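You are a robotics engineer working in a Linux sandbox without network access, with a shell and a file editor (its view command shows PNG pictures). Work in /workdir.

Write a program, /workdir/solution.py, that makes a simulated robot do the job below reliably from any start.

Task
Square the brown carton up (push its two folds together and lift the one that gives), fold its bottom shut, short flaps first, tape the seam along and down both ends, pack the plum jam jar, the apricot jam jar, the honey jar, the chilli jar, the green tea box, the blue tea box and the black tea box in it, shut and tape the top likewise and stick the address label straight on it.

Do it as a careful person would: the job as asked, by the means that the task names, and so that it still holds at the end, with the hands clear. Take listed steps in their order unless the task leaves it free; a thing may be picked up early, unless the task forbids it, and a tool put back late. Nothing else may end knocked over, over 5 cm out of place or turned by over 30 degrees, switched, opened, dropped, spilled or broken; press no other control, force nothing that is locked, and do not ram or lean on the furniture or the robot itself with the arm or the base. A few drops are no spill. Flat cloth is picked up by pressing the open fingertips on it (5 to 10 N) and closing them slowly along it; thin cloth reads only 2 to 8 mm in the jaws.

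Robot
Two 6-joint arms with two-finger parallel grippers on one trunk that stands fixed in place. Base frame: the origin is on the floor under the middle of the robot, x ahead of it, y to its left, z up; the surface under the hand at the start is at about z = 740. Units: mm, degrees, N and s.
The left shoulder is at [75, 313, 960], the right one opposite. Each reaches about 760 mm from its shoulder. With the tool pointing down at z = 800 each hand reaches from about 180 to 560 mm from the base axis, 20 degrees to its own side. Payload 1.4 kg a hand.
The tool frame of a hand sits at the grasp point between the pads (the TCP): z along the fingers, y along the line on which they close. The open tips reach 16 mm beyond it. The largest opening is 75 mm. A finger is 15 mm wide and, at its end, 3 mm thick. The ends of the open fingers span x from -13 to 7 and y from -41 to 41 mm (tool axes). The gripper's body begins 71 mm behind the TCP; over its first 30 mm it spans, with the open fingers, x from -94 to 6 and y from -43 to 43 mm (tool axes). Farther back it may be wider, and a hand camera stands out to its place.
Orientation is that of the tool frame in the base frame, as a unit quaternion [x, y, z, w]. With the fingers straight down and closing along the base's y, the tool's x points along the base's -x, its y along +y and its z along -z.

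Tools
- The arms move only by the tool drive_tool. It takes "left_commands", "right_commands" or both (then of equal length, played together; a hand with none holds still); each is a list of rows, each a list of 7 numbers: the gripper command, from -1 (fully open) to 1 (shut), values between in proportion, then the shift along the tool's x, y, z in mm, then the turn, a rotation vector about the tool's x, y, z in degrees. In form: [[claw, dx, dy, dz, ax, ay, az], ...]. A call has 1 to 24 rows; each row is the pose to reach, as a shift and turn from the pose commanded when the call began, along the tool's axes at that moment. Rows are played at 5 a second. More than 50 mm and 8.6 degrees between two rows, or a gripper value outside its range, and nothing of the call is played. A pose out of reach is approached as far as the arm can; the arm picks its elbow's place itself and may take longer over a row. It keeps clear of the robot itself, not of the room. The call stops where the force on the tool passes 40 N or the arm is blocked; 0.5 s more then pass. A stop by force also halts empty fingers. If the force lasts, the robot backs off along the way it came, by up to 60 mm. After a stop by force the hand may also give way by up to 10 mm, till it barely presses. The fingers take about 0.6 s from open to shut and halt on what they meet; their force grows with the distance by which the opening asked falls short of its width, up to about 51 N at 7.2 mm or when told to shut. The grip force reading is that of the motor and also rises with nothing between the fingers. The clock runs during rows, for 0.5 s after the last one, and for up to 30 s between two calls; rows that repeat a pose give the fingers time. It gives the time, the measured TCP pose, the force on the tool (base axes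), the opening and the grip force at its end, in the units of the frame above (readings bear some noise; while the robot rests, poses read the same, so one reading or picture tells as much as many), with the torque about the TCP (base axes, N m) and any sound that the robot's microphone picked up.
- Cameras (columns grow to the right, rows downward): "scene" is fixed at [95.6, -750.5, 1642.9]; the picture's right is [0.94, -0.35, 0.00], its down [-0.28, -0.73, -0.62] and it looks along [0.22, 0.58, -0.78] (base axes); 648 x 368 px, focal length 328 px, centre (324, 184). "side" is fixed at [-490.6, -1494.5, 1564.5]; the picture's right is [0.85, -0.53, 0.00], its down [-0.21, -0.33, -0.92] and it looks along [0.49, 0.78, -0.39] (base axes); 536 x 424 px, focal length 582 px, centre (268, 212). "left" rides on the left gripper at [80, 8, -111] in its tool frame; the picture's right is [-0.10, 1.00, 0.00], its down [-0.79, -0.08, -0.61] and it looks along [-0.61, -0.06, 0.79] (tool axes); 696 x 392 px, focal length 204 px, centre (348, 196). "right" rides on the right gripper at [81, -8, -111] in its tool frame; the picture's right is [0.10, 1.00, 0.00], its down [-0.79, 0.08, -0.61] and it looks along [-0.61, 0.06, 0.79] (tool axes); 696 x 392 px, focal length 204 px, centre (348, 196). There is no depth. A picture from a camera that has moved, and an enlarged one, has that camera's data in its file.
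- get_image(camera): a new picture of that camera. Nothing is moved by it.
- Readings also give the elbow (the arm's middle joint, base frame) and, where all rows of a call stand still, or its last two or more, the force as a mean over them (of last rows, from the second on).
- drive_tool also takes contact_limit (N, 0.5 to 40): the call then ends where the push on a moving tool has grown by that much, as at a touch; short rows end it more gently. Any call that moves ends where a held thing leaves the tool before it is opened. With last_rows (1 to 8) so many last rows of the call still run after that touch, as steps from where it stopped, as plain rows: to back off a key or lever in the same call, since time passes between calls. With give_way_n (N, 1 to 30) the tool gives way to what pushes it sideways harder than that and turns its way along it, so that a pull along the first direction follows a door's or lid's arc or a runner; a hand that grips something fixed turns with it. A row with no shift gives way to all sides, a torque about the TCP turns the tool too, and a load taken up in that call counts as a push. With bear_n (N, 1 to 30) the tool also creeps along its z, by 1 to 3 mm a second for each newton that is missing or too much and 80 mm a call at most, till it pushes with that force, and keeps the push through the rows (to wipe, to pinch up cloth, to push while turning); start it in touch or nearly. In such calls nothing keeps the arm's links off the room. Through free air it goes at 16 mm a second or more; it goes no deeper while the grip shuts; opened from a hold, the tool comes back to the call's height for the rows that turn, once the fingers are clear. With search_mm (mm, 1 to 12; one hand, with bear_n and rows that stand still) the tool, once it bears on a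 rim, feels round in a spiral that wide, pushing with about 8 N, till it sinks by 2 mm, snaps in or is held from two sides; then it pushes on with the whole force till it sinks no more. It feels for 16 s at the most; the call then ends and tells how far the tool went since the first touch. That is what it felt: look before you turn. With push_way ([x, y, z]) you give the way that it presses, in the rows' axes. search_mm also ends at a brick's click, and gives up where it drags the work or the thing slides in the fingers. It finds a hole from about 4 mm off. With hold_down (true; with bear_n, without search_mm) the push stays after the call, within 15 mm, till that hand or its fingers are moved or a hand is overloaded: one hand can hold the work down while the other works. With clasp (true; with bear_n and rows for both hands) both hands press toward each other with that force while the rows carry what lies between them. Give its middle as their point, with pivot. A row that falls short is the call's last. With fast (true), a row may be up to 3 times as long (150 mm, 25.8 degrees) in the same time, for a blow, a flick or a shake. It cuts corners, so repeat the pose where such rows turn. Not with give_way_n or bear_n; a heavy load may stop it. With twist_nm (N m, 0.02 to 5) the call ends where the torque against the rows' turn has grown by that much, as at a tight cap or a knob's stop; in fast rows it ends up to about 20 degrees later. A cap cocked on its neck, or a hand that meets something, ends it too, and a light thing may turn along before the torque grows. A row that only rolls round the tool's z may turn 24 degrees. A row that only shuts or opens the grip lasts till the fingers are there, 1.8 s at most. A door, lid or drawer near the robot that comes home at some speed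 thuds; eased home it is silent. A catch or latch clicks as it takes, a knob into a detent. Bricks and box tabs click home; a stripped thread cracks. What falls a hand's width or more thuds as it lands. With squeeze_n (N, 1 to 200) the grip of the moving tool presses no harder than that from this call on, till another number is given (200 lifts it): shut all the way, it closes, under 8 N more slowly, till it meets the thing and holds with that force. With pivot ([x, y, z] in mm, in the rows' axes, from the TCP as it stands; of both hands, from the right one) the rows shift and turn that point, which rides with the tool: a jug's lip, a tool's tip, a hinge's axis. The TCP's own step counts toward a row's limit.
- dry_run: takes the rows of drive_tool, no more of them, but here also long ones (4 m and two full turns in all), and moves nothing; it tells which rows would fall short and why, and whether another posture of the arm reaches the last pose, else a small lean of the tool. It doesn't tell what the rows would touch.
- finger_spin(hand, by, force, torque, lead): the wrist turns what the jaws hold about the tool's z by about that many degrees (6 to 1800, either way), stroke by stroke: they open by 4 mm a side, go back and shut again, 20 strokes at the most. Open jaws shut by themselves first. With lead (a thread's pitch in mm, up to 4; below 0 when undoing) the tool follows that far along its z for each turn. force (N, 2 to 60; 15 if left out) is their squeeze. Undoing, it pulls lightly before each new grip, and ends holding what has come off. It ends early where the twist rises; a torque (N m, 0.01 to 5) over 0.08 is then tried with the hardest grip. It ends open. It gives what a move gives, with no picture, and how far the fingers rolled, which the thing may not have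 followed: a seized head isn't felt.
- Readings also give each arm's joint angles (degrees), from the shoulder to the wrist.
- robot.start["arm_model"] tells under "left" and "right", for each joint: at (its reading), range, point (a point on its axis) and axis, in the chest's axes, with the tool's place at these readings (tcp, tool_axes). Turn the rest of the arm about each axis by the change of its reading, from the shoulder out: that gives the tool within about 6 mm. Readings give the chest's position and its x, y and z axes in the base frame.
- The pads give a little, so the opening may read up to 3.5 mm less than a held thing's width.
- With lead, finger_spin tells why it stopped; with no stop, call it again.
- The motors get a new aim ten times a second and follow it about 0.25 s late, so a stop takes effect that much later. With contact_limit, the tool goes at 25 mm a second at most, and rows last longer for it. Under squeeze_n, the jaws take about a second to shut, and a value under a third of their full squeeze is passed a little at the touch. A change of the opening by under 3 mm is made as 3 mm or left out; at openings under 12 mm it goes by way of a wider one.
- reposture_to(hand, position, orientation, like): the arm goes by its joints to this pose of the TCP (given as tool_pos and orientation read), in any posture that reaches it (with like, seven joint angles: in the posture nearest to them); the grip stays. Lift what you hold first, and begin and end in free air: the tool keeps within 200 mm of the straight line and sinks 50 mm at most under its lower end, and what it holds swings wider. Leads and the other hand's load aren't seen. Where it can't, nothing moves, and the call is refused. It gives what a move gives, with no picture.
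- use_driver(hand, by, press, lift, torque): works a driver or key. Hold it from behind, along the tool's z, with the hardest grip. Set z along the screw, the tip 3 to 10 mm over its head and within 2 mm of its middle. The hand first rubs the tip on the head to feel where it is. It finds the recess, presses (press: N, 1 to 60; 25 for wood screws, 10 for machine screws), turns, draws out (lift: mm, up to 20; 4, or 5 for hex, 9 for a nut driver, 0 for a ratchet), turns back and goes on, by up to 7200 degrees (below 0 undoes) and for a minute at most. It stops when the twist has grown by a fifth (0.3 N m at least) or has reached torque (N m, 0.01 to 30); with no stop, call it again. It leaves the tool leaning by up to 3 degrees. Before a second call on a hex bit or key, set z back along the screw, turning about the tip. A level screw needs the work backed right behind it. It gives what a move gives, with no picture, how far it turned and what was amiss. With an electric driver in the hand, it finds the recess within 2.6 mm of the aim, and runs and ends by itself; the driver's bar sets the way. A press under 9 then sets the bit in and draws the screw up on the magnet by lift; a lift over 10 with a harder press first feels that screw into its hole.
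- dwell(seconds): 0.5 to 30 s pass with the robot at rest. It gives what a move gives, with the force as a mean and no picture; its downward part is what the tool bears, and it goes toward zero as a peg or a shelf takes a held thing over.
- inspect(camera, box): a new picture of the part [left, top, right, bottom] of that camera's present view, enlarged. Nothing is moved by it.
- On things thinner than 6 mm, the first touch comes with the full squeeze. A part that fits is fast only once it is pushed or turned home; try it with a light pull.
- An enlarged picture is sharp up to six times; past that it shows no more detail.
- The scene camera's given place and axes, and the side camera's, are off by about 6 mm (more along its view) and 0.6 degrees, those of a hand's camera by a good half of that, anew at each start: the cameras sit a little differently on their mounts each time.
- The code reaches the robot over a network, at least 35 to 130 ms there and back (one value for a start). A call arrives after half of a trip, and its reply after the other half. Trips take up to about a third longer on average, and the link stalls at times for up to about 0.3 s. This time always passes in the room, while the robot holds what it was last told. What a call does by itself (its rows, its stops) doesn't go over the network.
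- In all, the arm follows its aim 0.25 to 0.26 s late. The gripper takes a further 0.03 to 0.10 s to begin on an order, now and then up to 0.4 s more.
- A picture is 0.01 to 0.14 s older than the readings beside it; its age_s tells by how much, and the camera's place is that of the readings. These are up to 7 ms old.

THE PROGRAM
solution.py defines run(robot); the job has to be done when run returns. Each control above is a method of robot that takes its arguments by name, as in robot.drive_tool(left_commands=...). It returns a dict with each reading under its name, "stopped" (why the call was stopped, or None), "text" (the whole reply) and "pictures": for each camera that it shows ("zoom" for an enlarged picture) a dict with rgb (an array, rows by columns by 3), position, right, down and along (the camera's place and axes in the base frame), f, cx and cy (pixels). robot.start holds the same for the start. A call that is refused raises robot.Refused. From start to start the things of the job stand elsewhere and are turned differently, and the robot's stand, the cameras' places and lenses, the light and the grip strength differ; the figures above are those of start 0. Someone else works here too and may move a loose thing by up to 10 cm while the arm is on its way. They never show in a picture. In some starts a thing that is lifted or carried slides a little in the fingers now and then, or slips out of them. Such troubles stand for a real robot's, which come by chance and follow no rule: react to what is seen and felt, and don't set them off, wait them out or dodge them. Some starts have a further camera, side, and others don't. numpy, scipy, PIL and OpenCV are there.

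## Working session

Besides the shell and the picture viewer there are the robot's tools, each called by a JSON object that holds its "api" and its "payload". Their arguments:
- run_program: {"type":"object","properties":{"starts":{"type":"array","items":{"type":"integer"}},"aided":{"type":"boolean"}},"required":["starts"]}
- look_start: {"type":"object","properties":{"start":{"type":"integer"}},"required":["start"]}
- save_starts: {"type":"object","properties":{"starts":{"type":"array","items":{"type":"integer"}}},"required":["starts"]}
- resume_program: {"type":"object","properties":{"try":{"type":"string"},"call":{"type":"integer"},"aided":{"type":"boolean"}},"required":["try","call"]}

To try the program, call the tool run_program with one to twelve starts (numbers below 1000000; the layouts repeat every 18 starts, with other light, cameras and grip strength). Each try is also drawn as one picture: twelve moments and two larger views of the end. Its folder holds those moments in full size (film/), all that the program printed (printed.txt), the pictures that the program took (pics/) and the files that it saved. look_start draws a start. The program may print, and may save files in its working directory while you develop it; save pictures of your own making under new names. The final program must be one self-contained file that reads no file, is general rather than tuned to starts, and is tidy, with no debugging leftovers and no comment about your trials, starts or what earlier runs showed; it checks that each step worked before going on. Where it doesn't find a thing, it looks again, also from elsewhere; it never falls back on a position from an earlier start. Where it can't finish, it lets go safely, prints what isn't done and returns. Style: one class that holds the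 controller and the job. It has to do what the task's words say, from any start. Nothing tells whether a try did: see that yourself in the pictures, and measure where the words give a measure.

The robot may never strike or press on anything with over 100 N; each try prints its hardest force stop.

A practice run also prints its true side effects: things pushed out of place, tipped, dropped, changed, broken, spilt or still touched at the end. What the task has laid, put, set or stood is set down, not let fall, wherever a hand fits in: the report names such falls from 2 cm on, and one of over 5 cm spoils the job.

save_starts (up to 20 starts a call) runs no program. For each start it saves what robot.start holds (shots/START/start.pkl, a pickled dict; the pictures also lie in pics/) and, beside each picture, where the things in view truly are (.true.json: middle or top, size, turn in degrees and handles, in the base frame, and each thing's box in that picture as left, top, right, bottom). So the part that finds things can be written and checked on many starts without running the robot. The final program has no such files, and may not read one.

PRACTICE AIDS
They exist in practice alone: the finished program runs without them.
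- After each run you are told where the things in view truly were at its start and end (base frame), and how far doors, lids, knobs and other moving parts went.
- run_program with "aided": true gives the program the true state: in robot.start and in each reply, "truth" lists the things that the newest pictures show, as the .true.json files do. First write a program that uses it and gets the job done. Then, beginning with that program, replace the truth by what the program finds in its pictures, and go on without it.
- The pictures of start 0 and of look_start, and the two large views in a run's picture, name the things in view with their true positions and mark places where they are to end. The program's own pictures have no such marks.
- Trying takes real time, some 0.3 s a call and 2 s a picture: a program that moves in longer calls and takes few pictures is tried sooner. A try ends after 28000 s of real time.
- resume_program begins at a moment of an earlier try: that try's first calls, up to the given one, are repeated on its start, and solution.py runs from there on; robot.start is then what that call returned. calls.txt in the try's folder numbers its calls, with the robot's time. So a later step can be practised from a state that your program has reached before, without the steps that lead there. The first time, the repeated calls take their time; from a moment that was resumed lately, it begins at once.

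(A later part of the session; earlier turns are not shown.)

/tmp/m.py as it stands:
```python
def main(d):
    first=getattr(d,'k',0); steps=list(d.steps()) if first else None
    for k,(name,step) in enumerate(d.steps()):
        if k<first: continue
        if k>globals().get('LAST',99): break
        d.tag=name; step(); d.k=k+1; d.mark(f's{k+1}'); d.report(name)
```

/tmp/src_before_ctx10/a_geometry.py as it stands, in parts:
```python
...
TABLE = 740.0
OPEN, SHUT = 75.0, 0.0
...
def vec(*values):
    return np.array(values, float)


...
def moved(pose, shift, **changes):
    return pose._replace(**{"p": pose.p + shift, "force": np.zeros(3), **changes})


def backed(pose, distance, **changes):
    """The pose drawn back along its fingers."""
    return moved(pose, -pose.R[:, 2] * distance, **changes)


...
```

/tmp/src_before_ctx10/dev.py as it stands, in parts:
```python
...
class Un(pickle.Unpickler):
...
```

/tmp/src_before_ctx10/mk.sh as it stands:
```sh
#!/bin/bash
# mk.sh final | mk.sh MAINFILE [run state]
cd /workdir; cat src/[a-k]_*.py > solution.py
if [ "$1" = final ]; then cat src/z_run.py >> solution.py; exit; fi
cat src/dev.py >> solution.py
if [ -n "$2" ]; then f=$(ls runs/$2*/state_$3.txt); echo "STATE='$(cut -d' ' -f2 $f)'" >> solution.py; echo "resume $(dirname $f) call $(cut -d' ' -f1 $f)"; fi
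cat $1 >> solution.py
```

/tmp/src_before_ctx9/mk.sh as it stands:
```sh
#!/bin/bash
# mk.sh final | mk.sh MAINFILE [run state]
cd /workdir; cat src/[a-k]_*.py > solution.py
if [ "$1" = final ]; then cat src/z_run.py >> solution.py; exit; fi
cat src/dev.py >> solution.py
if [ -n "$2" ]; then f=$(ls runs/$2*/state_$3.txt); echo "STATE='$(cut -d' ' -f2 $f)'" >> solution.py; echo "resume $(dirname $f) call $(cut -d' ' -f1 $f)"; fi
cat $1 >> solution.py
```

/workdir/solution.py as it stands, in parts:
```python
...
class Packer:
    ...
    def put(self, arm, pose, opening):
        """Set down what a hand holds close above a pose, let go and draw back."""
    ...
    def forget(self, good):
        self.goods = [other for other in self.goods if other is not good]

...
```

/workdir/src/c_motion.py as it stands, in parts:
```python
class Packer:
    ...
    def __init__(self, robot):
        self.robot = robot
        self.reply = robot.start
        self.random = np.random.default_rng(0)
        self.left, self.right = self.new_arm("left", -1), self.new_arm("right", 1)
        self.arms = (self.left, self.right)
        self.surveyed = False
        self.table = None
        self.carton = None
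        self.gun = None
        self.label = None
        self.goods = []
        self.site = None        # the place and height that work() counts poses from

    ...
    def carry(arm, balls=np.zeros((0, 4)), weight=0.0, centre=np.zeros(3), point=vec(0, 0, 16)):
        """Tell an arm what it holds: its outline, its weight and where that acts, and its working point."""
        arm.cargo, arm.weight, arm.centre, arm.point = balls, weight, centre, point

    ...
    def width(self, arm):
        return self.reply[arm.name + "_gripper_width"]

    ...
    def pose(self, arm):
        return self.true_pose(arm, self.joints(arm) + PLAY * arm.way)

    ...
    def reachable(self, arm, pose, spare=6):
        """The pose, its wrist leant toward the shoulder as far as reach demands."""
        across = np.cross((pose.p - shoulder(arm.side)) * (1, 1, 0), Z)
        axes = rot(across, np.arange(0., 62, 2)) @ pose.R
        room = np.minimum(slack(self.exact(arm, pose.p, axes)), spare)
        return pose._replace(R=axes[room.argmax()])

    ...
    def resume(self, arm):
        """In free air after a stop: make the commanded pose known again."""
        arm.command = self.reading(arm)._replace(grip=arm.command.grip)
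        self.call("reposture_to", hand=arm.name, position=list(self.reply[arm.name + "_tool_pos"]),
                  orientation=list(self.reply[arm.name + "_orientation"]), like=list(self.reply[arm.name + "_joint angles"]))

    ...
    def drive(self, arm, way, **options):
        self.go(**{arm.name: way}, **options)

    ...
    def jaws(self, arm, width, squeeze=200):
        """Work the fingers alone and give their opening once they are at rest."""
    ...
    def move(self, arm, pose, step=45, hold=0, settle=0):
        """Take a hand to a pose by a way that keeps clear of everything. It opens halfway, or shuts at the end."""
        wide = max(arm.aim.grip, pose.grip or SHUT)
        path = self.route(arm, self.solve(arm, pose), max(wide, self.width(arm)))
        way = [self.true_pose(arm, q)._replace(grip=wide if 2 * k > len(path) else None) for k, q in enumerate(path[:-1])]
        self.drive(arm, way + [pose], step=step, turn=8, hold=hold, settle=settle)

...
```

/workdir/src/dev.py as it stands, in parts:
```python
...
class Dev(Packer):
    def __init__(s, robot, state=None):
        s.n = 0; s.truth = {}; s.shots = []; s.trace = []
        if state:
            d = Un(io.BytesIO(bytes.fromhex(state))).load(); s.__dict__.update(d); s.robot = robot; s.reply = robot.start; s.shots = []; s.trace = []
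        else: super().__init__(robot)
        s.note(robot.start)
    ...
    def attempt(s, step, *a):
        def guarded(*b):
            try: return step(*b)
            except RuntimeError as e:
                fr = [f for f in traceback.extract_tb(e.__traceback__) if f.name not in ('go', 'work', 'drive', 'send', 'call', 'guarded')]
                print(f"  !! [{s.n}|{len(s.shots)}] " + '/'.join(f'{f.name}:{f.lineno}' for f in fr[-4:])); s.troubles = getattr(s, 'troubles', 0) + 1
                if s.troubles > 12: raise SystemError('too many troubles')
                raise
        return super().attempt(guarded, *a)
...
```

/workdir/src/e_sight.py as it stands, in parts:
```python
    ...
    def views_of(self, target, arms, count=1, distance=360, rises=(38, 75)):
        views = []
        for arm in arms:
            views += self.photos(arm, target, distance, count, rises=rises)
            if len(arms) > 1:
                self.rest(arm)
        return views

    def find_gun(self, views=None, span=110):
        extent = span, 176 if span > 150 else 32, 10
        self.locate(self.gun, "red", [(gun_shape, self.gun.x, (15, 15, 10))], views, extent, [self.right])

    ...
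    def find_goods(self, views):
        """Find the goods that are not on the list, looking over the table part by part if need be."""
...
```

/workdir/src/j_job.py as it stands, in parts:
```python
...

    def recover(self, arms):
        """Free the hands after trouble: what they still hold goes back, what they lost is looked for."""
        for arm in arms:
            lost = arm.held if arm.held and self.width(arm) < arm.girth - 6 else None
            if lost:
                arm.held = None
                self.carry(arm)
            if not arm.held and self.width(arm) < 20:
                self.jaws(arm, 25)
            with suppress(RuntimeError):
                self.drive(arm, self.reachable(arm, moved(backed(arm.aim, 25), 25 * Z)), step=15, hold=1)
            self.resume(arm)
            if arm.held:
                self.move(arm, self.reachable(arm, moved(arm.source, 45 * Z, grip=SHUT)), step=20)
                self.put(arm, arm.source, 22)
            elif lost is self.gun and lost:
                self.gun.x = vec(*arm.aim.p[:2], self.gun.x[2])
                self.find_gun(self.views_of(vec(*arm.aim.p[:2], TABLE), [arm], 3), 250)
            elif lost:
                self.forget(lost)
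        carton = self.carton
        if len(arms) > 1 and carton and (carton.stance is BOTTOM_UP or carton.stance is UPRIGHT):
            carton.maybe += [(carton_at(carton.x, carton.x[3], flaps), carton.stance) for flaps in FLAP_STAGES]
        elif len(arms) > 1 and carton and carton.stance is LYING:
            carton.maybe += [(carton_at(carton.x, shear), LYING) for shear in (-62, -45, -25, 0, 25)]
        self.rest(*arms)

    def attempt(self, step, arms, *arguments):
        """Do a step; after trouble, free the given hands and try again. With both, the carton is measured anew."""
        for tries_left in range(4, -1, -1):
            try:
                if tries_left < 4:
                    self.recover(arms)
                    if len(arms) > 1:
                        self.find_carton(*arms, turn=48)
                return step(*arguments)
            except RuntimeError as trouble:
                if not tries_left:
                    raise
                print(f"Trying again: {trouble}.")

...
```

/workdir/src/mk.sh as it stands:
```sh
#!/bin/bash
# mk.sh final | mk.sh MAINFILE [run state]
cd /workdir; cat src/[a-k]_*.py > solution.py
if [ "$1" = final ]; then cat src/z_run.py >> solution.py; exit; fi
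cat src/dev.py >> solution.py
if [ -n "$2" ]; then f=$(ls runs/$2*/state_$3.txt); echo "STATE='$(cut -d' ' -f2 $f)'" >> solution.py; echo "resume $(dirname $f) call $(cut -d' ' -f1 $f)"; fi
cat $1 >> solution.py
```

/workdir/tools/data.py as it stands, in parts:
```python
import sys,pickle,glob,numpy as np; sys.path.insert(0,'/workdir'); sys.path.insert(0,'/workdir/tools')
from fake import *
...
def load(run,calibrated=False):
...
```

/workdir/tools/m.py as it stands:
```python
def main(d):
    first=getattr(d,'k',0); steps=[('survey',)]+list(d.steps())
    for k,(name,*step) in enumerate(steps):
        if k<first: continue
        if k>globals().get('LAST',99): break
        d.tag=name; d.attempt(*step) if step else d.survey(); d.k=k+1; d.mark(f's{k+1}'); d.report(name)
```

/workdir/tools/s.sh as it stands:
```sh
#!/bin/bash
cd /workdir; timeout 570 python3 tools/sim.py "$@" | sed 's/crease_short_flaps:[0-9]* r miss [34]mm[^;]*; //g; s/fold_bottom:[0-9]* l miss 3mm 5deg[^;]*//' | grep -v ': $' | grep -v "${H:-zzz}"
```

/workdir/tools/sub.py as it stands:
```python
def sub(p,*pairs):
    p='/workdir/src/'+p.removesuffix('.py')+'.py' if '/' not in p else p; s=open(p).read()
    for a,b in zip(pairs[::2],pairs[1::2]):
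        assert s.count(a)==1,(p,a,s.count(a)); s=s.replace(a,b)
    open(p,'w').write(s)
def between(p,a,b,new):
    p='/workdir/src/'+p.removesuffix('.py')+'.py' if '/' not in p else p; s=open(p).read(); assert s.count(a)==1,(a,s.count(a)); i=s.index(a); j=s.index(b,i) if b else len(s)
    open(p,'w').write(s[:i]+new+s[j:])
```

```bash
cd /workdir; cat > /tmp/e.py <<'E'
import sys; sys.path.insert(0,'/workdir/tools')
from sub import *
between('j_job','    def recover(self','        carton = self.carton','''    def recover(self, arms):
        """Free the hands after trouble: what they still hold goes back, what they lost is looked for."""
        for arm in arms:
            lost = arm.held if arm.held and self.width(arm) < arm.girth - 6 else None
            below = vec(*self.pose(arm).p[:2], TABLE)
            if lost:
                arm.held = None
                self.carry(arm)
                self.forget(lost)
            if not arm.held and self.width(arm) < 20:
                self.jaws(arm, 25)
            with suppress(RuntimeError):
                self.drive(arm, self.reachable(arm, moved(backed(arm.aim, 25), 25 * Z)), step=15, hold=1)
            self.resume(arm)
            if arm.held:
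                self.move(arm, self.reachable(arm, moved(arm.source, 45 * Z, grip=SHUT)), step=20)
                self.put(arm, arm.source, 22)
            elif lost is self.gun and lost:
                self.gun.x = vec(*below[:2], self.gun.x[2])
                self.find_gun(self.views_of(below, [arm], 3), 250)
            elif lost:
                self.find_goods(self.views_of(below, [arm], 3))
''')
sub('j_job','''                if not tries_left:
                    raise
''','''                self.patience -= 1
                if not tries_left or self.patience < 0:
                    raise
''')
sub('c_motion','''        self.surveyed = False
''','''        self.patience = 14      # how many more times a step may be tried again
        self.surveyed = False
''')
sub('dev','''; s.troubles = getattr(s, 'troubles', 0) + 1
                if s.troubles > 12: raise SystemError('too many troubles')
''','''
''',"            d = Un(io.BytesIO(bytes.fromhex(state))).load(); s.__dict__.update(d);","            s.patience = 14; d = Un(io.BytesIO(bytes.fromhex(state))).load(); s.__dict__.update(d);")
E
python /tmp/e.py; cat src/g_carton.py src/i_label.py
```

```text
    # ------------------------------------------------------------ opening and turning the carton

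    def flat_site(self):
        """Where the carton would lie if it fell flat, and the angle by which it stands open."""
        angle = 90 + self.carton.x[3] if self.carton.stance else 0
        return shifted(self.carton.x, 0, 85 * cos(angle) - 85), angle

    def prise_open(self, left_lean, right_lean):
        """Push the flat carton's folds together, the right one lifted a little, till the layers part."""
        def push(*stages, step=10):
            self.work([brace(207, -6, min(force, 25), left_lean) for _, force in stages],
                      [lifting(*stage, right_lean) for stage in stages], step=step)

        self.work(brace(214, 15, 0, left_lean), lifter(-217, 20), settle=1)
        self.work(brace(214, -6, 0, left_lean), lifter(-217, 4), step=5)
        push((1, 5), step=6)
        push((8, 8), (8, 11))
        push((8, 25), (8, 25), (8, 25), (12, 22), (18, 16), (30, 10))
        push((45, 7))
        left, right = (self.pose(arm) for arm in self.arms)
        if length(left.p + 16 * left.R[:, 2] - right.p - 16 * right.R[:, 2]) > 404:
            push((25, 5), (2, 3))
            raise RuntimeError("the carton doesn't open")

    def square_up(self, leans):
        """Open the carton and bend the tube past square, so that it stays."""
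        was, hovers = self.flat_site()[0], (brace(220, 150), lifter(-215, 150))
        self.site = (fold_site(was), 0)
        self.approach(*hovers, hold=2)
        self.find_carton(*self.arms, views=[self.photo(arm) for arm in self.arms])
        site, angle = self.flat_site()
        if length(site[:2] - was[:2]) > 20:
            raise RuntimeError("the carton is not where it was")
        start, slide = fold_site(site), np.clip(site[1] + 141, 0, 121) if angle else 121
        self.site, goal = (start, 0), shifted(fold_site(site, .4), 0, -slide)
        for arm, hover in zip(self.arms, hovers):
            self.stay(arm, placed(hover, start))
        self.carton.maybe = [(carton_at(shifted(site, 0, 85 - 85 * cos(each)), each - 90), LYING) for each in (25, 55)]
        if angle:
            self.work(brace(214, 15), lifting(angle - 6, 0, off=25), settle=1)
            self.work(brace(214, -6), lifting(angle - 6, 0, off=10), step=5)
        else:
            self.prise_open(*next(leans))
        stages = np.linspace(angle or 45, 90, 4)[1:]
        self.work([brace(207, -6, 4)] * 3, [lifting(each, 4) for each in stages], step=14)
        self.work(brace(207, 28, x=-15), step=8)
        self.expect((carton_at(shifted(site, 0, 84 - slide)), LYING), (carton_at(shifted(site, 0, 35 - slide), -35), LYING))
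        self.go([placed(brace(207, 29, 0, 35, -15), (start + goal) / 2), placed(brace(207, 26, 0, 60, -15), goal)],
                [placed(overbending(90, 5), x) for x in ((start + goal) / 2, goal)], step=10)
        self.site = (goal, 0)
        self.work(right=[overbending(each) for each in range(90, 146, 5)], step=12)
        self.wait(30)
        self.work(right=[overbending(each) for each in range(140, 69, -10)], step=20)
        self.work([brace(246, 34, 0, 60, -15), brace(266, 230)], [lifter(-124, 200, lean=20, x=-20)] * 2)
        self.find_carton(*self.arms)
        if abs(self.carton.x[3]) > 15:
            raise RuntimeError("the carton doesn't stay square")

    def clasped(self, x, height, half, pitch, lean, push=0):
        """Both hands' poses on two walls, at a place whose y runs from the right hand to the left."""
        return [placed(clasping(arm.side, half, each, push, lean), x, height)
                for arm, each in zip(self.arms, np.broadcast_to(pitch, 2))]

    def clasp(self, x, height, half, pitch, lean, push):
        """Take the carton between both hands' shut fingers."""
        left, right = self.clasped(x, height + 110, half + 45, np.maximum(pitch, 55), lean)
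        self.move(self.right, self.reachable(self.right, right))
        self.move(self.left, self.reachable(self.left, left))
        self.go(*zip(*[self.clasped(x, height + lift, half + off, pitch, lean) for lift, off in ((20, 25), (0, 20))]),
                hold=2, settle=1)
        self.go(*zip(*[self.clasped(x, height, half, pitch, lean, force) for force in (0, push)]), step=8, hold=2)

    def bring(self, stages, half, lean, push):
        """Lead the clasped carton through (place, height, pitch) stages, then let go of it."""
        self.go(*zip(*[self.clasped(x, height, half, pitch, lean, push) for x, height, pitch in stages]),
                step=12, turn=3.5, hold=1)
        x, height, pitch = stages[-1]
        self.go(*zip(*[self.clasped(x, height, half + off, pitch, lean) for off in (0, 25)]), step=10)
        self.go(*self.clasped(x, height + 60, half + 70, np.minimum(pitch, 72), lean))

    def tumble(self, start, low, goal, high, half, pitches, lift, *ways):
        """Lift the carton off-centre between two fingertips, so that it swings down by a quarter turn."""
        first, last = max(pitches[0], np.interp(start[0], (280, 380), (80, 30))), pitches[1]
        self.clasp(start, low, half, first, 42, 6)
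        self.expect(*ways)
        stages = [(start + (goal - start) * t, high * sin(90 * t) + low * cos(90 * t) + lift, first + (last - first) * t)
                  for t in np.linspace(0, 1, 9)]
        self.bring(stages + [(goal, high + 4, last), (goal, high - 3, last)], half, 42, 6)
        self.find_carton(*self.arms)

    def slide(self, goal, height, half, lean, push, lift):
        """Clasp the carton in the middle of its end walls and shift it, each hand at its roomiest pitch."""
        places = np.linspace(self.carton.x[:3], goal, 7)

        def room(arm, pitch):
            poses = [placed(clasping(arm.side, half + 8, pitch, 0, lean), x, height) for x in places]
            return self.room(arm, poses, self.things(self.carton)).min()

        pitch = [max(range(44, 87, 3), key=lambda each: room(arm, each)) for arm in self.arms]
        self.clasp(places[0], height, half, pitch, lean, push)
        self.bring([(x, height + lift, pitch) for x in places[:-1]] + [(goal, height, pitch)], half, lean, push)
        self.shift_carton(goal)
        self.find_carton(*self.arms)

    def stand_bottom_up(self):
        carton, goal = self.carton, self.spot("folding")
        if carton.stance is LYING:
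            if carton.x[0] < 425:
                self.slide(goal + (40, 0, -10), 90, 122, 42, 6, 8)
            self.tumble(shifted(carton.x, -30), 90, goal, 166.5, 122, (32, 95), 14,
                        (carton_at(goal), BOTTOM_UP), (carton_at(shifted(goal, 30)), LYING))
        if carton.stance is not BOTTOM_UP:
            raise RuntimeError("the carton doesn't stand up")

    def straighten(self):
        """Take the standing tube by both short flaps and bend it a little past square."""
        start, goal = self.carton.x[:4], np.r_[self.spot("folding"), 0]
        goal[3] = 11 if start[3] < 0 else -3
        self.site = (start, 187)
        self.approach(*[astride(arm.side, start[3], 49, 60) for arm in self.arms])
        self.work(*[astride(arm.side, start[3], 49, 35) for arm in self.arms], settle=1)
        self.work(*[astride(arm.side, start[3], 49) for arm in self.arms], step=15)
        if not all([1 < self.jaws(arm, SHUT) < 8 for arm in self.arms]):
            raise RuntimeError("a hand has missed its short flap")
        self.go(*[[placed(astride(arm.side, x[3], SHUT), x, 187) for x in np.linspace(start, goal, 6)[1:]]
                  for arm in self.arms], step=15, turn=4, hold=2, settle=1)
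        self.site = (goal, 187)
        self.work(*[astride(arm.side, 3, SHUT) for arm in self.arms])
        self.work(*[astride(arm.side, 3, 30) for arm in self.arms], hold=3)
        self.work(*[astride(arm.side, 3, 30, 60) for arm in self.arms])
        self.carton.x[:4] = *goal[:3], 0
        self.find_carton(*self.arms)

    def turn_upright(self):
        """Two quarter turns, each lifting the side that is to be on top."""
        carton, spot = self.carton, self.spot("turning")

        def grip(ahead):
            return shifted(vec(*carton.x[:2], wrap(carton.x[2] - 90, 180)), ahead)

        def at(ahead, yaw=90, flaps=0):
            return carton_at(spot + (ahead, 0, yaw), 0, [flaps] * 4)

        if carton.stance is BOTTOM_UP:
            self.tumble(grip(-50), 134, spot, 170, 87, (60, 95), 20,
                        (at(2), ON_END), (at(-50), UPRIGHT), (at(50, 90, 90), BOTTOM_UP))
        if carton.stance is ON_END:
            way = int(np.sign(sin(carton.x[2])))
            self.tumble(grip(-33 * way), 100, spot - (16 + 24 * way, 0, 0), 84, 87, (45, 90)[::way], 20, (at(-16), UPRIGHT),
                        (at(9 * way - 16, 90 * way), ON_END), (at(-57 * way - 16, -90 * way), ON_END))
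        if carton.stance is not UPRIGHT:
            raise RuntimeError("the carton doesn't turn upright")

    def drag_to(self, name):
        """Slide the open, upright carton to a spot by its far flap."""
        carton, goal = self.carton, self.spot(name)
        for _ in range(3):
            start = carton.x[:3]
            if length(start[:2] - goal[:2]) < 18 and abs(start[2] - goal[2]) < 6:
                return
            self.site = (start, 102.5)
            self.approach(dragging(49, 70))
            self.work(dragging(49, 40), settle=1)
            self.work(dragging(49), step=15)
            self.jaws(self.left, SHUT)
            self.go([placed(dragging(SHUT), start + (goal - start) * t, 102.5) for t in np.linspace(.2, 1, 5)],
                    step=15, turn=4, settle=1)
            self.site = (goal, 102.5)
            self.jaws(self.left, 26)
            self.work(dragging(26, 70))
            self.shift_carton(goal)
            self.find_carton(*self.arms)
        raise RuntimeError("the carton doesn't slide into place")

    def shift_carton(self, x):
        """Note the carton's new place; what is packed goes along."""
        self.goods = [good for good in self.goods if not good.packed]
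        self.carton.x = np.r_[x, self.carton.x[3:]]

    # ------------------------------------------------------------ folding

    def crease_short_flaps(self, height, right, most):
        """Bend both short flaps past shut and hold them there, so that they spring back only a little."""
        def both(angles, push=0, off=0):
            return [[flap(angle, min(max(angle, 0) / 10, push), off) for angle in angles] for flap in (left_flap, right)]

        self.site = (self.carton.x, height)
        self.approach(moved(left_flap(-15, 0, 25), 70 * Z), moved(right(-15, 0, 15), 70 * Z))
        self.work(left_flap(-15, 0, 15), right(-15, 0, 10), hold=1, settle=1)
        self.work(*both(np.linspace(0, 48, 5), 4.5), step=15, hold=1)
        self.work(*both(np.linspace(60, most, 5), 4.5), step=15, hold=1)
        self.wait(20)
        self.work(*both((100, 85, 70, 52), off=6))
        self.work(moved(left_flap(52, 0, 6), vec(0, 35, 70)), moved(right(52, 0, 6), 40 * Z))

    def hold_short_flaps(self, rest, push):
        """The left hand pushes its flap down until the right hand has both."""
        self.work(keeping(rest, 0, 15), wedge(rest, 0, 25))
        self.work([keeping(rest + 5), keeping(80, 4), keeping(100, 4.5)], step=10, hold=1)
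        self.settle(self.right)
        self.work(right=[wedge(rest), wedge(75, 3), wedge(85, 3.5), wedge(93, 3.5)], step=8, hold=1)
        pressing = [wedge(100 if push > 6 else 91)._replace(force=vec(0, 1.2, -force)) for force in np.linspace(5.5, push, 3)]
        self.work([keeping(92, 1)] + [moved(keeping(85, 0, 8), vec(0, y, z)) for y, z in ((12, 0), (65, 55))], pressing, step=15)

    def free_short_flaps(self):
        self.work(right=[wedge(93), wedge(93, grip=26), wedge(93, grip=SHUT), wedge(93, 0, 75, SHUT), HOVERING])

    def pinch_flap(self, flap, angle):
        """Take a long flap by its left end and turn it at least far enough to keep the short flaps down."""
        opening = 34 if angle else 60
        self.work(pinching(flap, angle, opening, back=60), settle=1)
        self.work(pinching(flap, angle, opening), step=15)
        if not 1 < self.jaws(self.left, SHUT) < 8:
            raise RuntimeError("the left hand has missed a long flap")
        self.work([pinching(flap, each, push=4) for each in np.linspace(angle, 42, 4)], step=10, turn=4, hold=1)

    def long_flaps(self):
        """The angles of the near and the far long flap; those not yet folded count as upright."""
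        return [min(angle, 84) if angle > 20 else 0 for angle in self.carton.x[6:]]

    def shut_far_flap(self, first):
        stages = [stage for stage in ((8, 6), (20, 7), (33, 7), (45, 7), (60, 7), (75, 8), (86, 9), (90, 18)) if stage[0] > first]
        self.work([sweeping(FAR, *stage) for stage in [(first, 0)] + stages], step=8, hold=1)
        self.work(right=[holding(90), holding(90, 0, 30), moved(holding(90, 0, 70), vec(-50, -90, 0))])
        self.carton.x[4:] = 90
        self.find_carton(self.right)
        if self.carton.x[6:].min() < 72:
            raise RuntimeError("the long flaps are not shut")

    def fold_near_bottom_flap(self):
        """Fold the short flaps, then the near long one. By that the left hand also swings the carton round."""
        carton, goal, angle = self.carton, self.spot("taping"), self.long_flaps()[0]
        if angle:
            self.site = (carton.x, 187)
            self.approach(pinching(NEAR, angle, 34, back=60), HOVERING)
            self.pinch_flap(NEAR, angle)
        else:
            for _ in range(3):
                if carton.x[4:6].max() < 25 and (
                        abs(carton.x[3]) > 4 or abs(carton.x[:3] - self.spot("folding")) @ (1, 1, 4) > 45):
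                    self.straighten()
            self.crease_short_flaps(187, right_flap, 112)
            carton.x[4:6] = 70
            self.find_carton(*self.arms)
            self.site = (carton.x, 187)
            self.approach(keeping(65, 0, 60), wedge(65, 0, 70))
            self.hold_short_flaps(65, 5.5)
            self.pinch_flap(NEAR, 0)
            self.free_short_flaps()
        self.go(*[[placed(pose, x, 187) for x in np.linspace(carton.x[:3], goal, 7)[1:]]
                  for pose in (pinching(NEAR, 42, push=2), HOVERING)], step=12, turn=3, hold=2)
        self.shift_carton(goal)
        self.site = (goal, 187)
        self.work([pinching(NEAR, each, push=4) for each in (55, 65, 72)], step=10, turn=4, hold=1)
        self.work(right=holding(72, 0, 30), settle=1)
        self.work(right=[holding(72), holding(72, 6)], step=10, hold=1)
        self.work(pinching(NEAR, 70, 18), hold=2)
        self.work([pinching(NEAR, 66, 18, back=25), pinching(NEAR, 60, 18, back=60)])

    def fold_bottom(self):
        """Fold the flaps that aren't folded yet. The left hand is left holding the long ones shut."""
        near, far = self.long_flaps()
        if near < 72:
            self.fold_near_bottom_flap()
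        else:
            self.site = (self.carton.x, 187)
            self.approach(pinching(FAR, 0, 60, back=90), holding(near, 0, 30))
        self.work(right=[holding(80, 7), holding(90, 11)], step=8, hold=1)
        if far < 42:
            self.pinch_flap(FAR, far)
            self.work([pinching(FAR, angle, push=4) for angle in (55, 65, 72)], step=10, turn=4, hold=1)
            self.wait(10)
            self.work([pinching(FAR, angle, push=2) for angle in (60, 45)], step=10, turn=5)
            self.work(pinching(FAR, 42, 26), hold=2)
            self.work(pinching(FAR, 42, 26, back=60))
        first = max(far - 5, 38)
        self.work([moved(sweeping(FAR, first, 0, 35), vec(6, y, 0)) for y in (70, 0)], settle=1)
        self.shut_far_flap(first)

    def fold_top(self):
        """Likewise on the packed carton, which is heavy enough for the long flaps to be pushed over."""
        near, far = (max(angle - 5, 0) for angle in self.long_flaps())
        outside = sweeping(NEAR, near, 0, near / 3, 12)
        if near:
            self.site = (self.carton.x, 102.5)
            self.approach(moved(outside, vec(0, 50, 30)), HOVERING)
            self.work([outside, sweeping(NEAR, near)], step=15)
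        else:
            self.crease_short_flaps(102.5, right_top_flap, 106)
            self.hold_short_flaps(60, 11)
            self.work([moved(outside, vec(0, 50, 15)), outside], settle=1)
            self.work([sweeping(NEAR, *stage) for stage in ((0, 0), (8, 6), (20, 8), (33, 8), (45, 8), (54, 8))],
                      step=8, hold=2)
            self.free_short_flaps()
        self.work([sweeping(NEAR, *stage) for stage in ((62, 9), (75, 10), (88, 11)) if stage[0] > near], step=8, hold=1)
        self.work(right=holding(88, 0, 30), settle=1)
        self.work(right=[holding(88), holding(90, 14)], step=10, hold=1)
        self.work([sweeping(NEAR, 88), sweeping(NEAR, 88, 0, 100), sweeping(FAR, far, 0, 50 + far / 2, 12),
                   sweeping(FAR, far, 0, far / 3, 12)], settle=1)
        self.shut_far_flap(far)
    # ------------------------------------------------------------ the label

    def turn_for_label(self):
        """Slide the shut carton round until its seam runs across, clear of the gun's own place."""
        aside = max(-50, shifted(self.gun.home, 126, 28)[1] + 215)
        goal = vec(max(420, self.table.near + 115), aside, 2)
        for _ in range(3):
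            self.slide(goal, 64, 124, 27, 9, 0)
            if length(self.carton.x[:2] - goal[:2]) < 30 and abs(self.carton.x[2] - goal[2]) < 12:
                return
        raise RuntimeError("the carton doesn't slide into place")

    def take_label(self):
        arm, label = self.right, self.label
        self.find_label(self.views_of(label_shape(label.x)[0].mean(0), [arm], 2, 260, (55, 90)))
        was = label.x
        pitches = np.arange(35, 66, 5)
        room = self.room(arm, [placed(on_label(-39, 2, pitch), was, FEEDER_HEIGHT) for pitch in pitches], self.surroundings())
        pinch = on_label(-39, 2, pitches[np.minimum(room, 12).argmax()], 49)
        self.site = (was, FEEDER_HEIGHT)
        self.approach(right=moved(backed(pinch, 40), 70 * Z), hold=2)
        if not self.on_feeder():
            raise RuntimeError("the label is not where it was")
        self.work(right=backed(pinch, 40), settle=1)
        self.work(right=pinch, step=10, settle=2)
        self.jaws(arm, SHUT, 20)
        self.work(right=[moved(pinch, vec(x, 0, z), grip=SHUT) for x, z in ((-8, 15), (-15, 40), (-20, 90), (-20, 130))],
                  step=10, hold=1)
        if self.on_feeder():
            raise RuntimeError("the right hand has missed the label")
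        arm.held, arm.source, arm.girth = label, placed(pinch, *self.site), 0
        self.carry(arm, vec(*product((-25, 25), (0,), (25, 70, 110), (20,))))

    def on_feeder(self):
        """Whether the right hand's camera shows the label where it was found."""
        view = self.photo(self.right)
        pixels = project(view, place([vec(*product((0, 15, 30), (-15, 0, 15), (FEEDER_HEIGHT,)))], self.label.x)[0])
        return np.median(sample(look(view, "white"), pixels)) > .4

    def label_in_hand(self):
        """Hold the label over the carton, and measure how far to its side and how askew it hangs."""
        def shape(x):
            hanging = (LABEL @ rot(Z, x[2]).T + (39 + x[0], x[1], 0)) @ rot(Y, 44 + x[3]).T @ rot(X, x[4]).T
            return place([hanging + (-12, 0, 222.5 + x[5])], self.site[0])

        self.approach(right=on_label(-12, 120, 35), settle=1)
        end = self.site[0][2]
        views = self.photos(self.left, shape(np.zeros(6))[0].mean(0), 240, 2, rises=(40, 70), turns=(end - 40, end + 40))
        best = fit(views, "white", shape, np.zeros(6), (8, 8, 8, 8, 2, 5), reaches=(25, 16, 10, 6, 4))
        return best.x[1:3] * (best.support > .7)

    def stick_label(self):
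        """Lay the label's far end on the near flap, press it on, let go, and dab the rest down."""
        def held(x, z, grip=SHUT):
            return on_label(x, z, 35, grip, 39 * sin(askew) - aside, -askew)

        arm = self.right
        self.site = (shifted(self.carton.x, -42, 0, 90), 102.5)
        aside, askew = self.label_in_hand()
        self.approach(dabbing(120, 80))
        self.work(right=held(-12, 80), settle=2)
        self.work(right=held(-12, 64), step=5)
        self.work(right=[held(x, z) for x, z in ((-24, 45), (-32, 25), (-36, 12), (-38, 4))], step=8, hold=1)
        self.work(dabbing(45, 20), settle=1)
        self.work([dabbing(45, 0), dabbing(45, 0, 8)], step=8, hold=1)
        self.jaws(arm, 14)
        self.carry(arm)
        arm.held, self.label.stuck = None, True
        self.work(right=[backed(held(-38, 4, 14), back) for back in (15, 40)], step=6)
        self.work(right=moved(backed(held(-38, 4, 14), 100), 30 * Z))
        stops = 45, 20, -5, -28, -48
        for a, b in zip(stops, stops[1:]):
            self.work([dabbing(a, 0), dabbing(a, 12), dabbing(b, 12), dabbing(b, 0), dabbing(b, 0, 8)], step=10, hold=1)
        self.work([dabbing(stops[-1], 0), dabbing(stops[-1], 70)])

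    def label_carton(self):
        if not self.label.stuck:
            self.take_label()
            self.stick_label()
        self.rest(self.right, self.left)
        views = self.views_of(vec(*self.carton.x[:2], TABLE + 104), self.arms, 1, 300, (55, 85))
        self.find_carton(*self.arms, views=views)
        aim = shifted(self.carton.x, -42, 0, 90)
        found = search(views, "white", lambda x: place([LABEL + 104.5 * Z], x), aim, (15, 15, 10), (), 40, 16, 8)
        if found.support < .6 or abs(found.x[2] - aim[2]) > 8:
            raise RuntimeError("the label doesn't lie straight on the carton")
```

```bash
cd /workdir; src/mk.sh tools/m.py; tools/s.sh 16 | tail -2 | cut -c1-100
```

```text
  label 0 1.0 carton [420.  -30.1   2. ] {'name': 'address label', 'centre': [421.0, -445.0, 815.0],
 total 1255 calls 450
```

{"api": "run_program", "payload": {"starts": [66,67,68,69,70,71,72,73,74,75,76,77], "aided": true}}

```text
start 66: the program ran to its end; ended at 344 s after 182 calls; force stops 0; side effects: none; picture: runs/077_start66/film.png
truly, at the start (base frame, mm): brown carton middle [376.0, 16.0, 742.0], turned -85.0 degrees; plum jam jar middle [199.0, 187.0, 771.0], turned -71.0 degrees; brown carton inside top [332.0, 12.0, 828.0], turned -85.0 degrees; apricot jam jar middle [191.0, 32.0, 771.0], turned 66.0 degrees; honey jar middle [370.0, 303.0, 771.0], turned 33.0 degrees; chilli jar middle [470.0, 205.0, 771.0], turned -46.0 degrees; green tea box middle [375.0, 423.0, 774.0], turned -20.0 degrees; blue tea box middle [248.0, 299.0, 774.0], turned 145.0 degrees; black tea box middle [298.0, 209.0, 774.0], turned -153.0 degrees; address label middle [369.0, -512.0, 815.0], turned -110.0 degrees; brown carton front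 bottom flap middle [283.0, 8.0, 742.0], turned to 0.0 degrees (shut 90.0, open 0.0); brown carton left bottom flap middle [284.0, 44.0, 749.0], turned to 0.0 degrees (shut 90.0, open 0.0); brown carton back bottom flap middle [296.0, -161.0, 752.0], turned to 0.0 degrees (shut 90.0, open 0.0); brown carton left wall middle [373.0, 51.0, 749.0], turned to 2.0 degrees (shut 90.0, open 0.0); brown carton back wall middle [390.0, -153.0, 752.0], turned to 178.0 degrees (shut 90.0, open 0.0); brown carton right bottom flap middle [303.0, -196.0, 745.0], turned to -0.0 degrees (shut 90.0, open 0.0)
truly, at the end (base frame, mm): brown carton middle [376.0, 16.0, 742.0], turned -85.0 degrees; plum jam jar middle [199.0, 187.0, 771.0], turned -71.0 degrees; brown carton inside top [332.0, 12.0, 828.0], turned -85.0 degrees; apricot jam jar middle [191.0, 32.0, 771.0], turned 66.0 degrees; honey jar middle [370.0, 303.0, 771.0], turned 33.0 degrees; chilli jar middle [470.0, 205.0, 771.0], turned -46.0 degrees; green tea box middle [375.0, 423.0, 774.0], turned -20.0 degrees; blue tea box middle [248.0, 299.0, 774.0], turned 145.0 degrees; black tea box middle [473.0, 313.0, 774.0], turned 178.0 degrees; address label middle [369.0, -512.0, 815.0], turned -110.0 degrees; brown carton right bottom flap middle [303.0, -196.0, 745.0], turned to -0.0 degrees (shut 90.0, open 0.0); brown carton back bottom flap middle [296.0, -161.0, 752.0], turned to 0.0 degrees (shut 90.0, open 0.0); brown carton right wall middle [393.0, -188.0, 745.0], turned to 2.0 degrees (shut 90.0, open 0.0); brown carton back wall middle [390.0, -153.0, 752.0], turned to 178.0 degrees (shut 90.0, open 0.0); label feeder middle [394.0, -520.0, 777.0], turned -110.0 degrees; brown carton back top flap middle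 [484.0, -146.0, 752.0], turned to 0.0 degrees (shut 90.0, open 0.0)
truly, parts that move: brown carton front bottom flap turns from 90 (shut) to 0 (open) degrees: 0 at the start, 0 to 0 on the way, 0 at the end; brown carton left bottom flap turns from 90 (shut) to 0 (open) degrees: 0 at the start, 0 to 0 on the way, 0 at the end; brown carton back bottom flap turns from 90 (shut) to 0 (open) degrees: 0 at the start, 0 to 0 on the way, 0 at the end; brown carton left wall turns from 90 (shut) to 0 (open) degrees: 2 at the start, 2 to 2 on the way, 2 at the end; brown carton back wall turns from 90 (shut) to 0 (open) degrees: 178 at the start, 178 to 178 on the way, 178 at the end; brown carton right bottom flap turns from 90 (shut) to 0 (open) degrees: -0 at the start, -0 to -0 on the way, -0 at the end; brown carton right wall turns from 90 (shut) to 0 (open) degrees: 2 at the start, 2 to 2 on the way, 2 at the end; brown carton back top flap turns from 90 (shut) to 0 (open) degrees: 0 at the start, 0 to 0 on the way, 0 at the end

start 67: the program ran to its end; ended at 974 s after 479 calls; force stops 0; side effects: none; picture: runs/077_start67/film.png
truly, at the start (base frame, mm): plum jam jar middle [370.0, 307.0, 771.0], turned 166.0 degrees; brown carton inside top [418.0, 120.0, 828.0], turned -90.0 degrees; apricot jam jar middle [459.0, 485.0, 771.0], turned -27.0 degrees; honey jar middle [683.0, 284.0, 771.0], turned -160.0 degrees; chilli jar middle [640.0, 175.0, 771.0], turned 151.0 degrees; green tea box middle [649.0, 94.0, 774.0], turned 85.0 degrees; blue tea box middle [625.0, 387.0, 774.0], turned -177.0 degrees; black tea box middle [533.0, 327.0, 774.0], turned 30.0 degrees; address label middle [513.0, -405.0, 815.0], turned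 -90.0 degrees; brown carton left bottom flap middle [373.0, 155.0, 749.0], turned to 0.0 degrees (shut 90.0, open 0.0); brown carton back bottom flap middle [369.0, -50.0, 752.0], turned to 0.0 degrees (shut 90.0, open 0.0); brown carton front bottom flap middle [369.0, 120.0, 742.0], turned to 0.0 degrees (shut 90.0, open 0.0); brown carton right bottom flap middle [373.0, -85.0, 745.0], turned to -0.0 degrees (shut 90.0, open 0.0); brown carton left wall middle [463.0, 155.0, 749.0], turned to 2.0 degrees (shut 90.0, open 0.0); brown carton back wall middle [463.0, -50.0, 752.0], turned to 178.0 degrees (shut 90.0, open 0.0); brown carton right wall middle [463.0, -85.0, 745.0], turned to 2.0 degrees (shut 90.0, open 0.0)
truly, at the end (base frame, mm): brown carton middle [331.0, -31.0, 792.0], turned 141.0 degrees; plum jam jar middle [461.0, 43.0, 778.0], turned 77.0 degrees; brown carton inside top [385.0, 36.0, 748.0], turned 141.0 degrees; apricot jam jar middle [400.0, -40.0, 778.0], turned 76.0 degrees; honey jar middle [766.0, 255.0, 771.0], turned -159.0 degrees; chilli jar middle [317.0, 91.0, 778.0], turned -78.0 degrees; green tea box middle [520.0, 400.0, 774.0], turned 79.0 degrees; blue tea box middle [625.0, 387.0, 774.0], turned -177.0 degrees; black tea box middle [386.0, 404.0, 774.0], turned 0.0 degrees; address label middle [513.0, -405.0, 815.0], turned -90.0 degrees; brown carton front top flap middle [332.0, -31.0, 886.0], turned to 0.8 degrees (shut 90.0, open 0.0); brown carton right top flap middle [291.0, 112.0, 882.0], turned to 1.2 degrees (shut 90.0, open 0.0); brown carton left top flap middle [480.0, -39.0, 882.0], turned to 0.8 degrees (shut 90.0, open 0.0); brown carton back top flap middle [439.0, 105.0, 886.0], turned to -0.3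 degrees (shut 90.0, open 0.0); brown carton right wall middle [290.0, 113.0, 792.0], turned to 89.7 degrees (shut 90.0, open 0.0); brown carton back wall middle [439.0, 105.0, 792.0], turned to 90.3 degrees (shut 90.0, open 0.0)
truly, parts that move: brown carton left bottom flap turns from 90 (shut) to 0 (open) degrees: 0 at the start, -0.5 to 122.2 on the way, 89.8 at the end; brown carton back bottom flap turns from 90 (shut) to 0 (open) degrees: 0 at the start, 0 to 90.3 on the way, 90 at the end; brown carton front bottom flap turns from 90 (shut) to 0 (open) degrees: 0 at the start, 0 to 90.3 on the way, 90.1 at the end; brown carton right bottom flap turns from 90 (shut) to 0 (open) degrees: -0 at the start, -0.3 to 118.8 on the way, 89.8 at the end; brown carton left wall turns from 90 (shut) to 0 (open) degrees: 2 at the start, 2 to 135 on the way, 89.7 at the end; brown carton back wall turns from 90 (shut) to 0 (open) degrees: 178 at the start, 45 to 178 on the way, 90.3 at the end; brown carton right wall turns from 90 (shut) to 0 (open) degrees: 2 at the start, 2 to 135 on the way, 89.7 at the end; brown carton left top flap turns from 90 (shut) to 0 (open) degrees: 0 at the start, 0 to 1.3 on the way, 0.8 at the end

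start 68: the program ran to its end; ended at 1477 s after 712 calls; force stops 0; side effects: none; picture: runs/077_start68/film.png
truly, at the start (base frame, mm): plum jam jar middle [390.0, 351.0, 771.0], turned -69.0 degrees; brown carton inside top [468.0, 120.0, 828.0], turned -90.0 degrees; apricot jam jar middle [368.0, 451.0, 771.0], turned 99.0 degrees; honey jar middle [540.0, 272.0, 771.0], turned -94.0 degrees; chilli jar middle [695.0, 157.0, 771.0], turned -34.0 degrees; green tea box middle [752.0, 257.0, 774.0], turned -130.0 degrees; blue tea box middle [489.0, 421.0, 774.0], turned -45.0 degrees; black tea box middle [679.0, 366.0, 774.0], turned -71.0 degrees; address label middle [563.0, -405.0, 815.0], turned -90.0 degrees; brown carton back bottom flap middle [419.0, -50.0, 752.0], turned to 0.0 degrees (shut 90.0, open 0.0); brown carton right bottom flap middle [423.0, -85.0, 745.0], turned to -0.0 degrees (shut 90.0, open 0.0); brown carton front bottom flap middle [419.0, 120.0, 742.0], turned to 0.0 degrees (shut 90.0, open 0.0); brown carton back wall middle [513.0, -50.0, 752.0], turned to 178.0 degrees (shut 90.0, open 0.0); brown carton left bottom flap middle [423.0, 155.0, 749.0], turned to 0.0 degrees (shut 90.0, open 0.0); brown carton left wall middle [513.0, 155.0, 749.0], turned to 2.0 degrees (shut 90.0, open 0.0); brown carton back top flap middle [607.0, -50.0, 752.0], turned to 0.0 degrees (shut 90.0, open 0.0)
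truly, at the end (base frame, mm): brown carton middle [340.0, -43.0, 792.0], turned 90.0 degrees; plum jam jar middle [474.0, -98.0, 778.0], turned 150.0 degrees; brown carton inside top [426.0, -42.0, 748.0], turned 90.0 degrees; apricot jam jar middle [377.0, -97.0, 778.0], turned -22.0 degrees; honey jar middle [470.0, 17.0, 778.0], turned 104.0 degrees; chilli jar middle [430.0, 47.0, 778.0], turned -83.0 degrees; green tea box middle [382.0, 11.0, 781.0], turned -180.0 degrees; blue tea box middle [480.0, -41.0, 777.0], turned -179.0 degrees; black tea box middle [383.0, -43.0, 777.0], turned 180.0 degrees; address label middle [386.0, -43.0, 845.0], turned 0.0 degrees; brown carton left top flap middle [425.0, -118.0, 839.0], turned to 89.8 degrees (shut 90.0, open 0.0); brown carton left wall middle [427.0, -161.0, 792.0], turned to 87.8 degrees (shut 90.0, open 0.0); brown carton front top flap middle [383.0, -43.0, 843.0], turned to 90.1 degrees (shut 90.0, open 0.0); red tape gun middle [522.0, -264.0, 769.0], turned -1.0 degrees; brown carton right wall middle [426.0, 83.0, 792.0], turned to 87.8 degrees (shut 90.0, open 0.0); brown carton left bottom flap middle [425.0, -118.0, 745.0], turned to 89.7 degrees (shut 90.0, open 0.0)
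truly, parts that move: brown carton back bottom flap turns from 90 (shut) to 0 (open) degrees: 0 at the start, -1.2 to 90.3 on the way, 90 at the end; brown carton right bottom flap turns from 90 (shut) to 0 (open) degrees: -0 at the start, -0 to 120.3 on the way, 89.7 at the end; brown carton front bottom flap turns from 90 (shut) to 0 (open) degrees: 0 at the start, -0.1 to 90.3 on the way, 90 at the end; brown carton back wall turns from 90 (shut) to 0 (open) degrees: 178 at the start, 45 to 178 on the way, 92.2 at the end; brown carton left bottom flap turns from 90 (shut) to 0 (open) degrees: 0 at the start, 0 to 122.2 on the way, 89.7 at the end; brown carton left wall turns from 90 (shut) to 0 (open) degrees: 2 at the start, 2 to 135 on the way, 87.8 at the end; brown carton back top flap turns from 90 (shut) to 0 (open) degrees: 0 at the start, -0.5 to 90.3 on the way, 90 at the end; brown carton front top flap turns from 90 (shut) to 0 (open) degrees: 0 at the start, 0 to 90.3 on the way, 90.1 at the end

start 69: the program ran to its end; ended at 1467 s after 707 calls; force stops 0; side effects: none; picture: runs/077_start69/film.png
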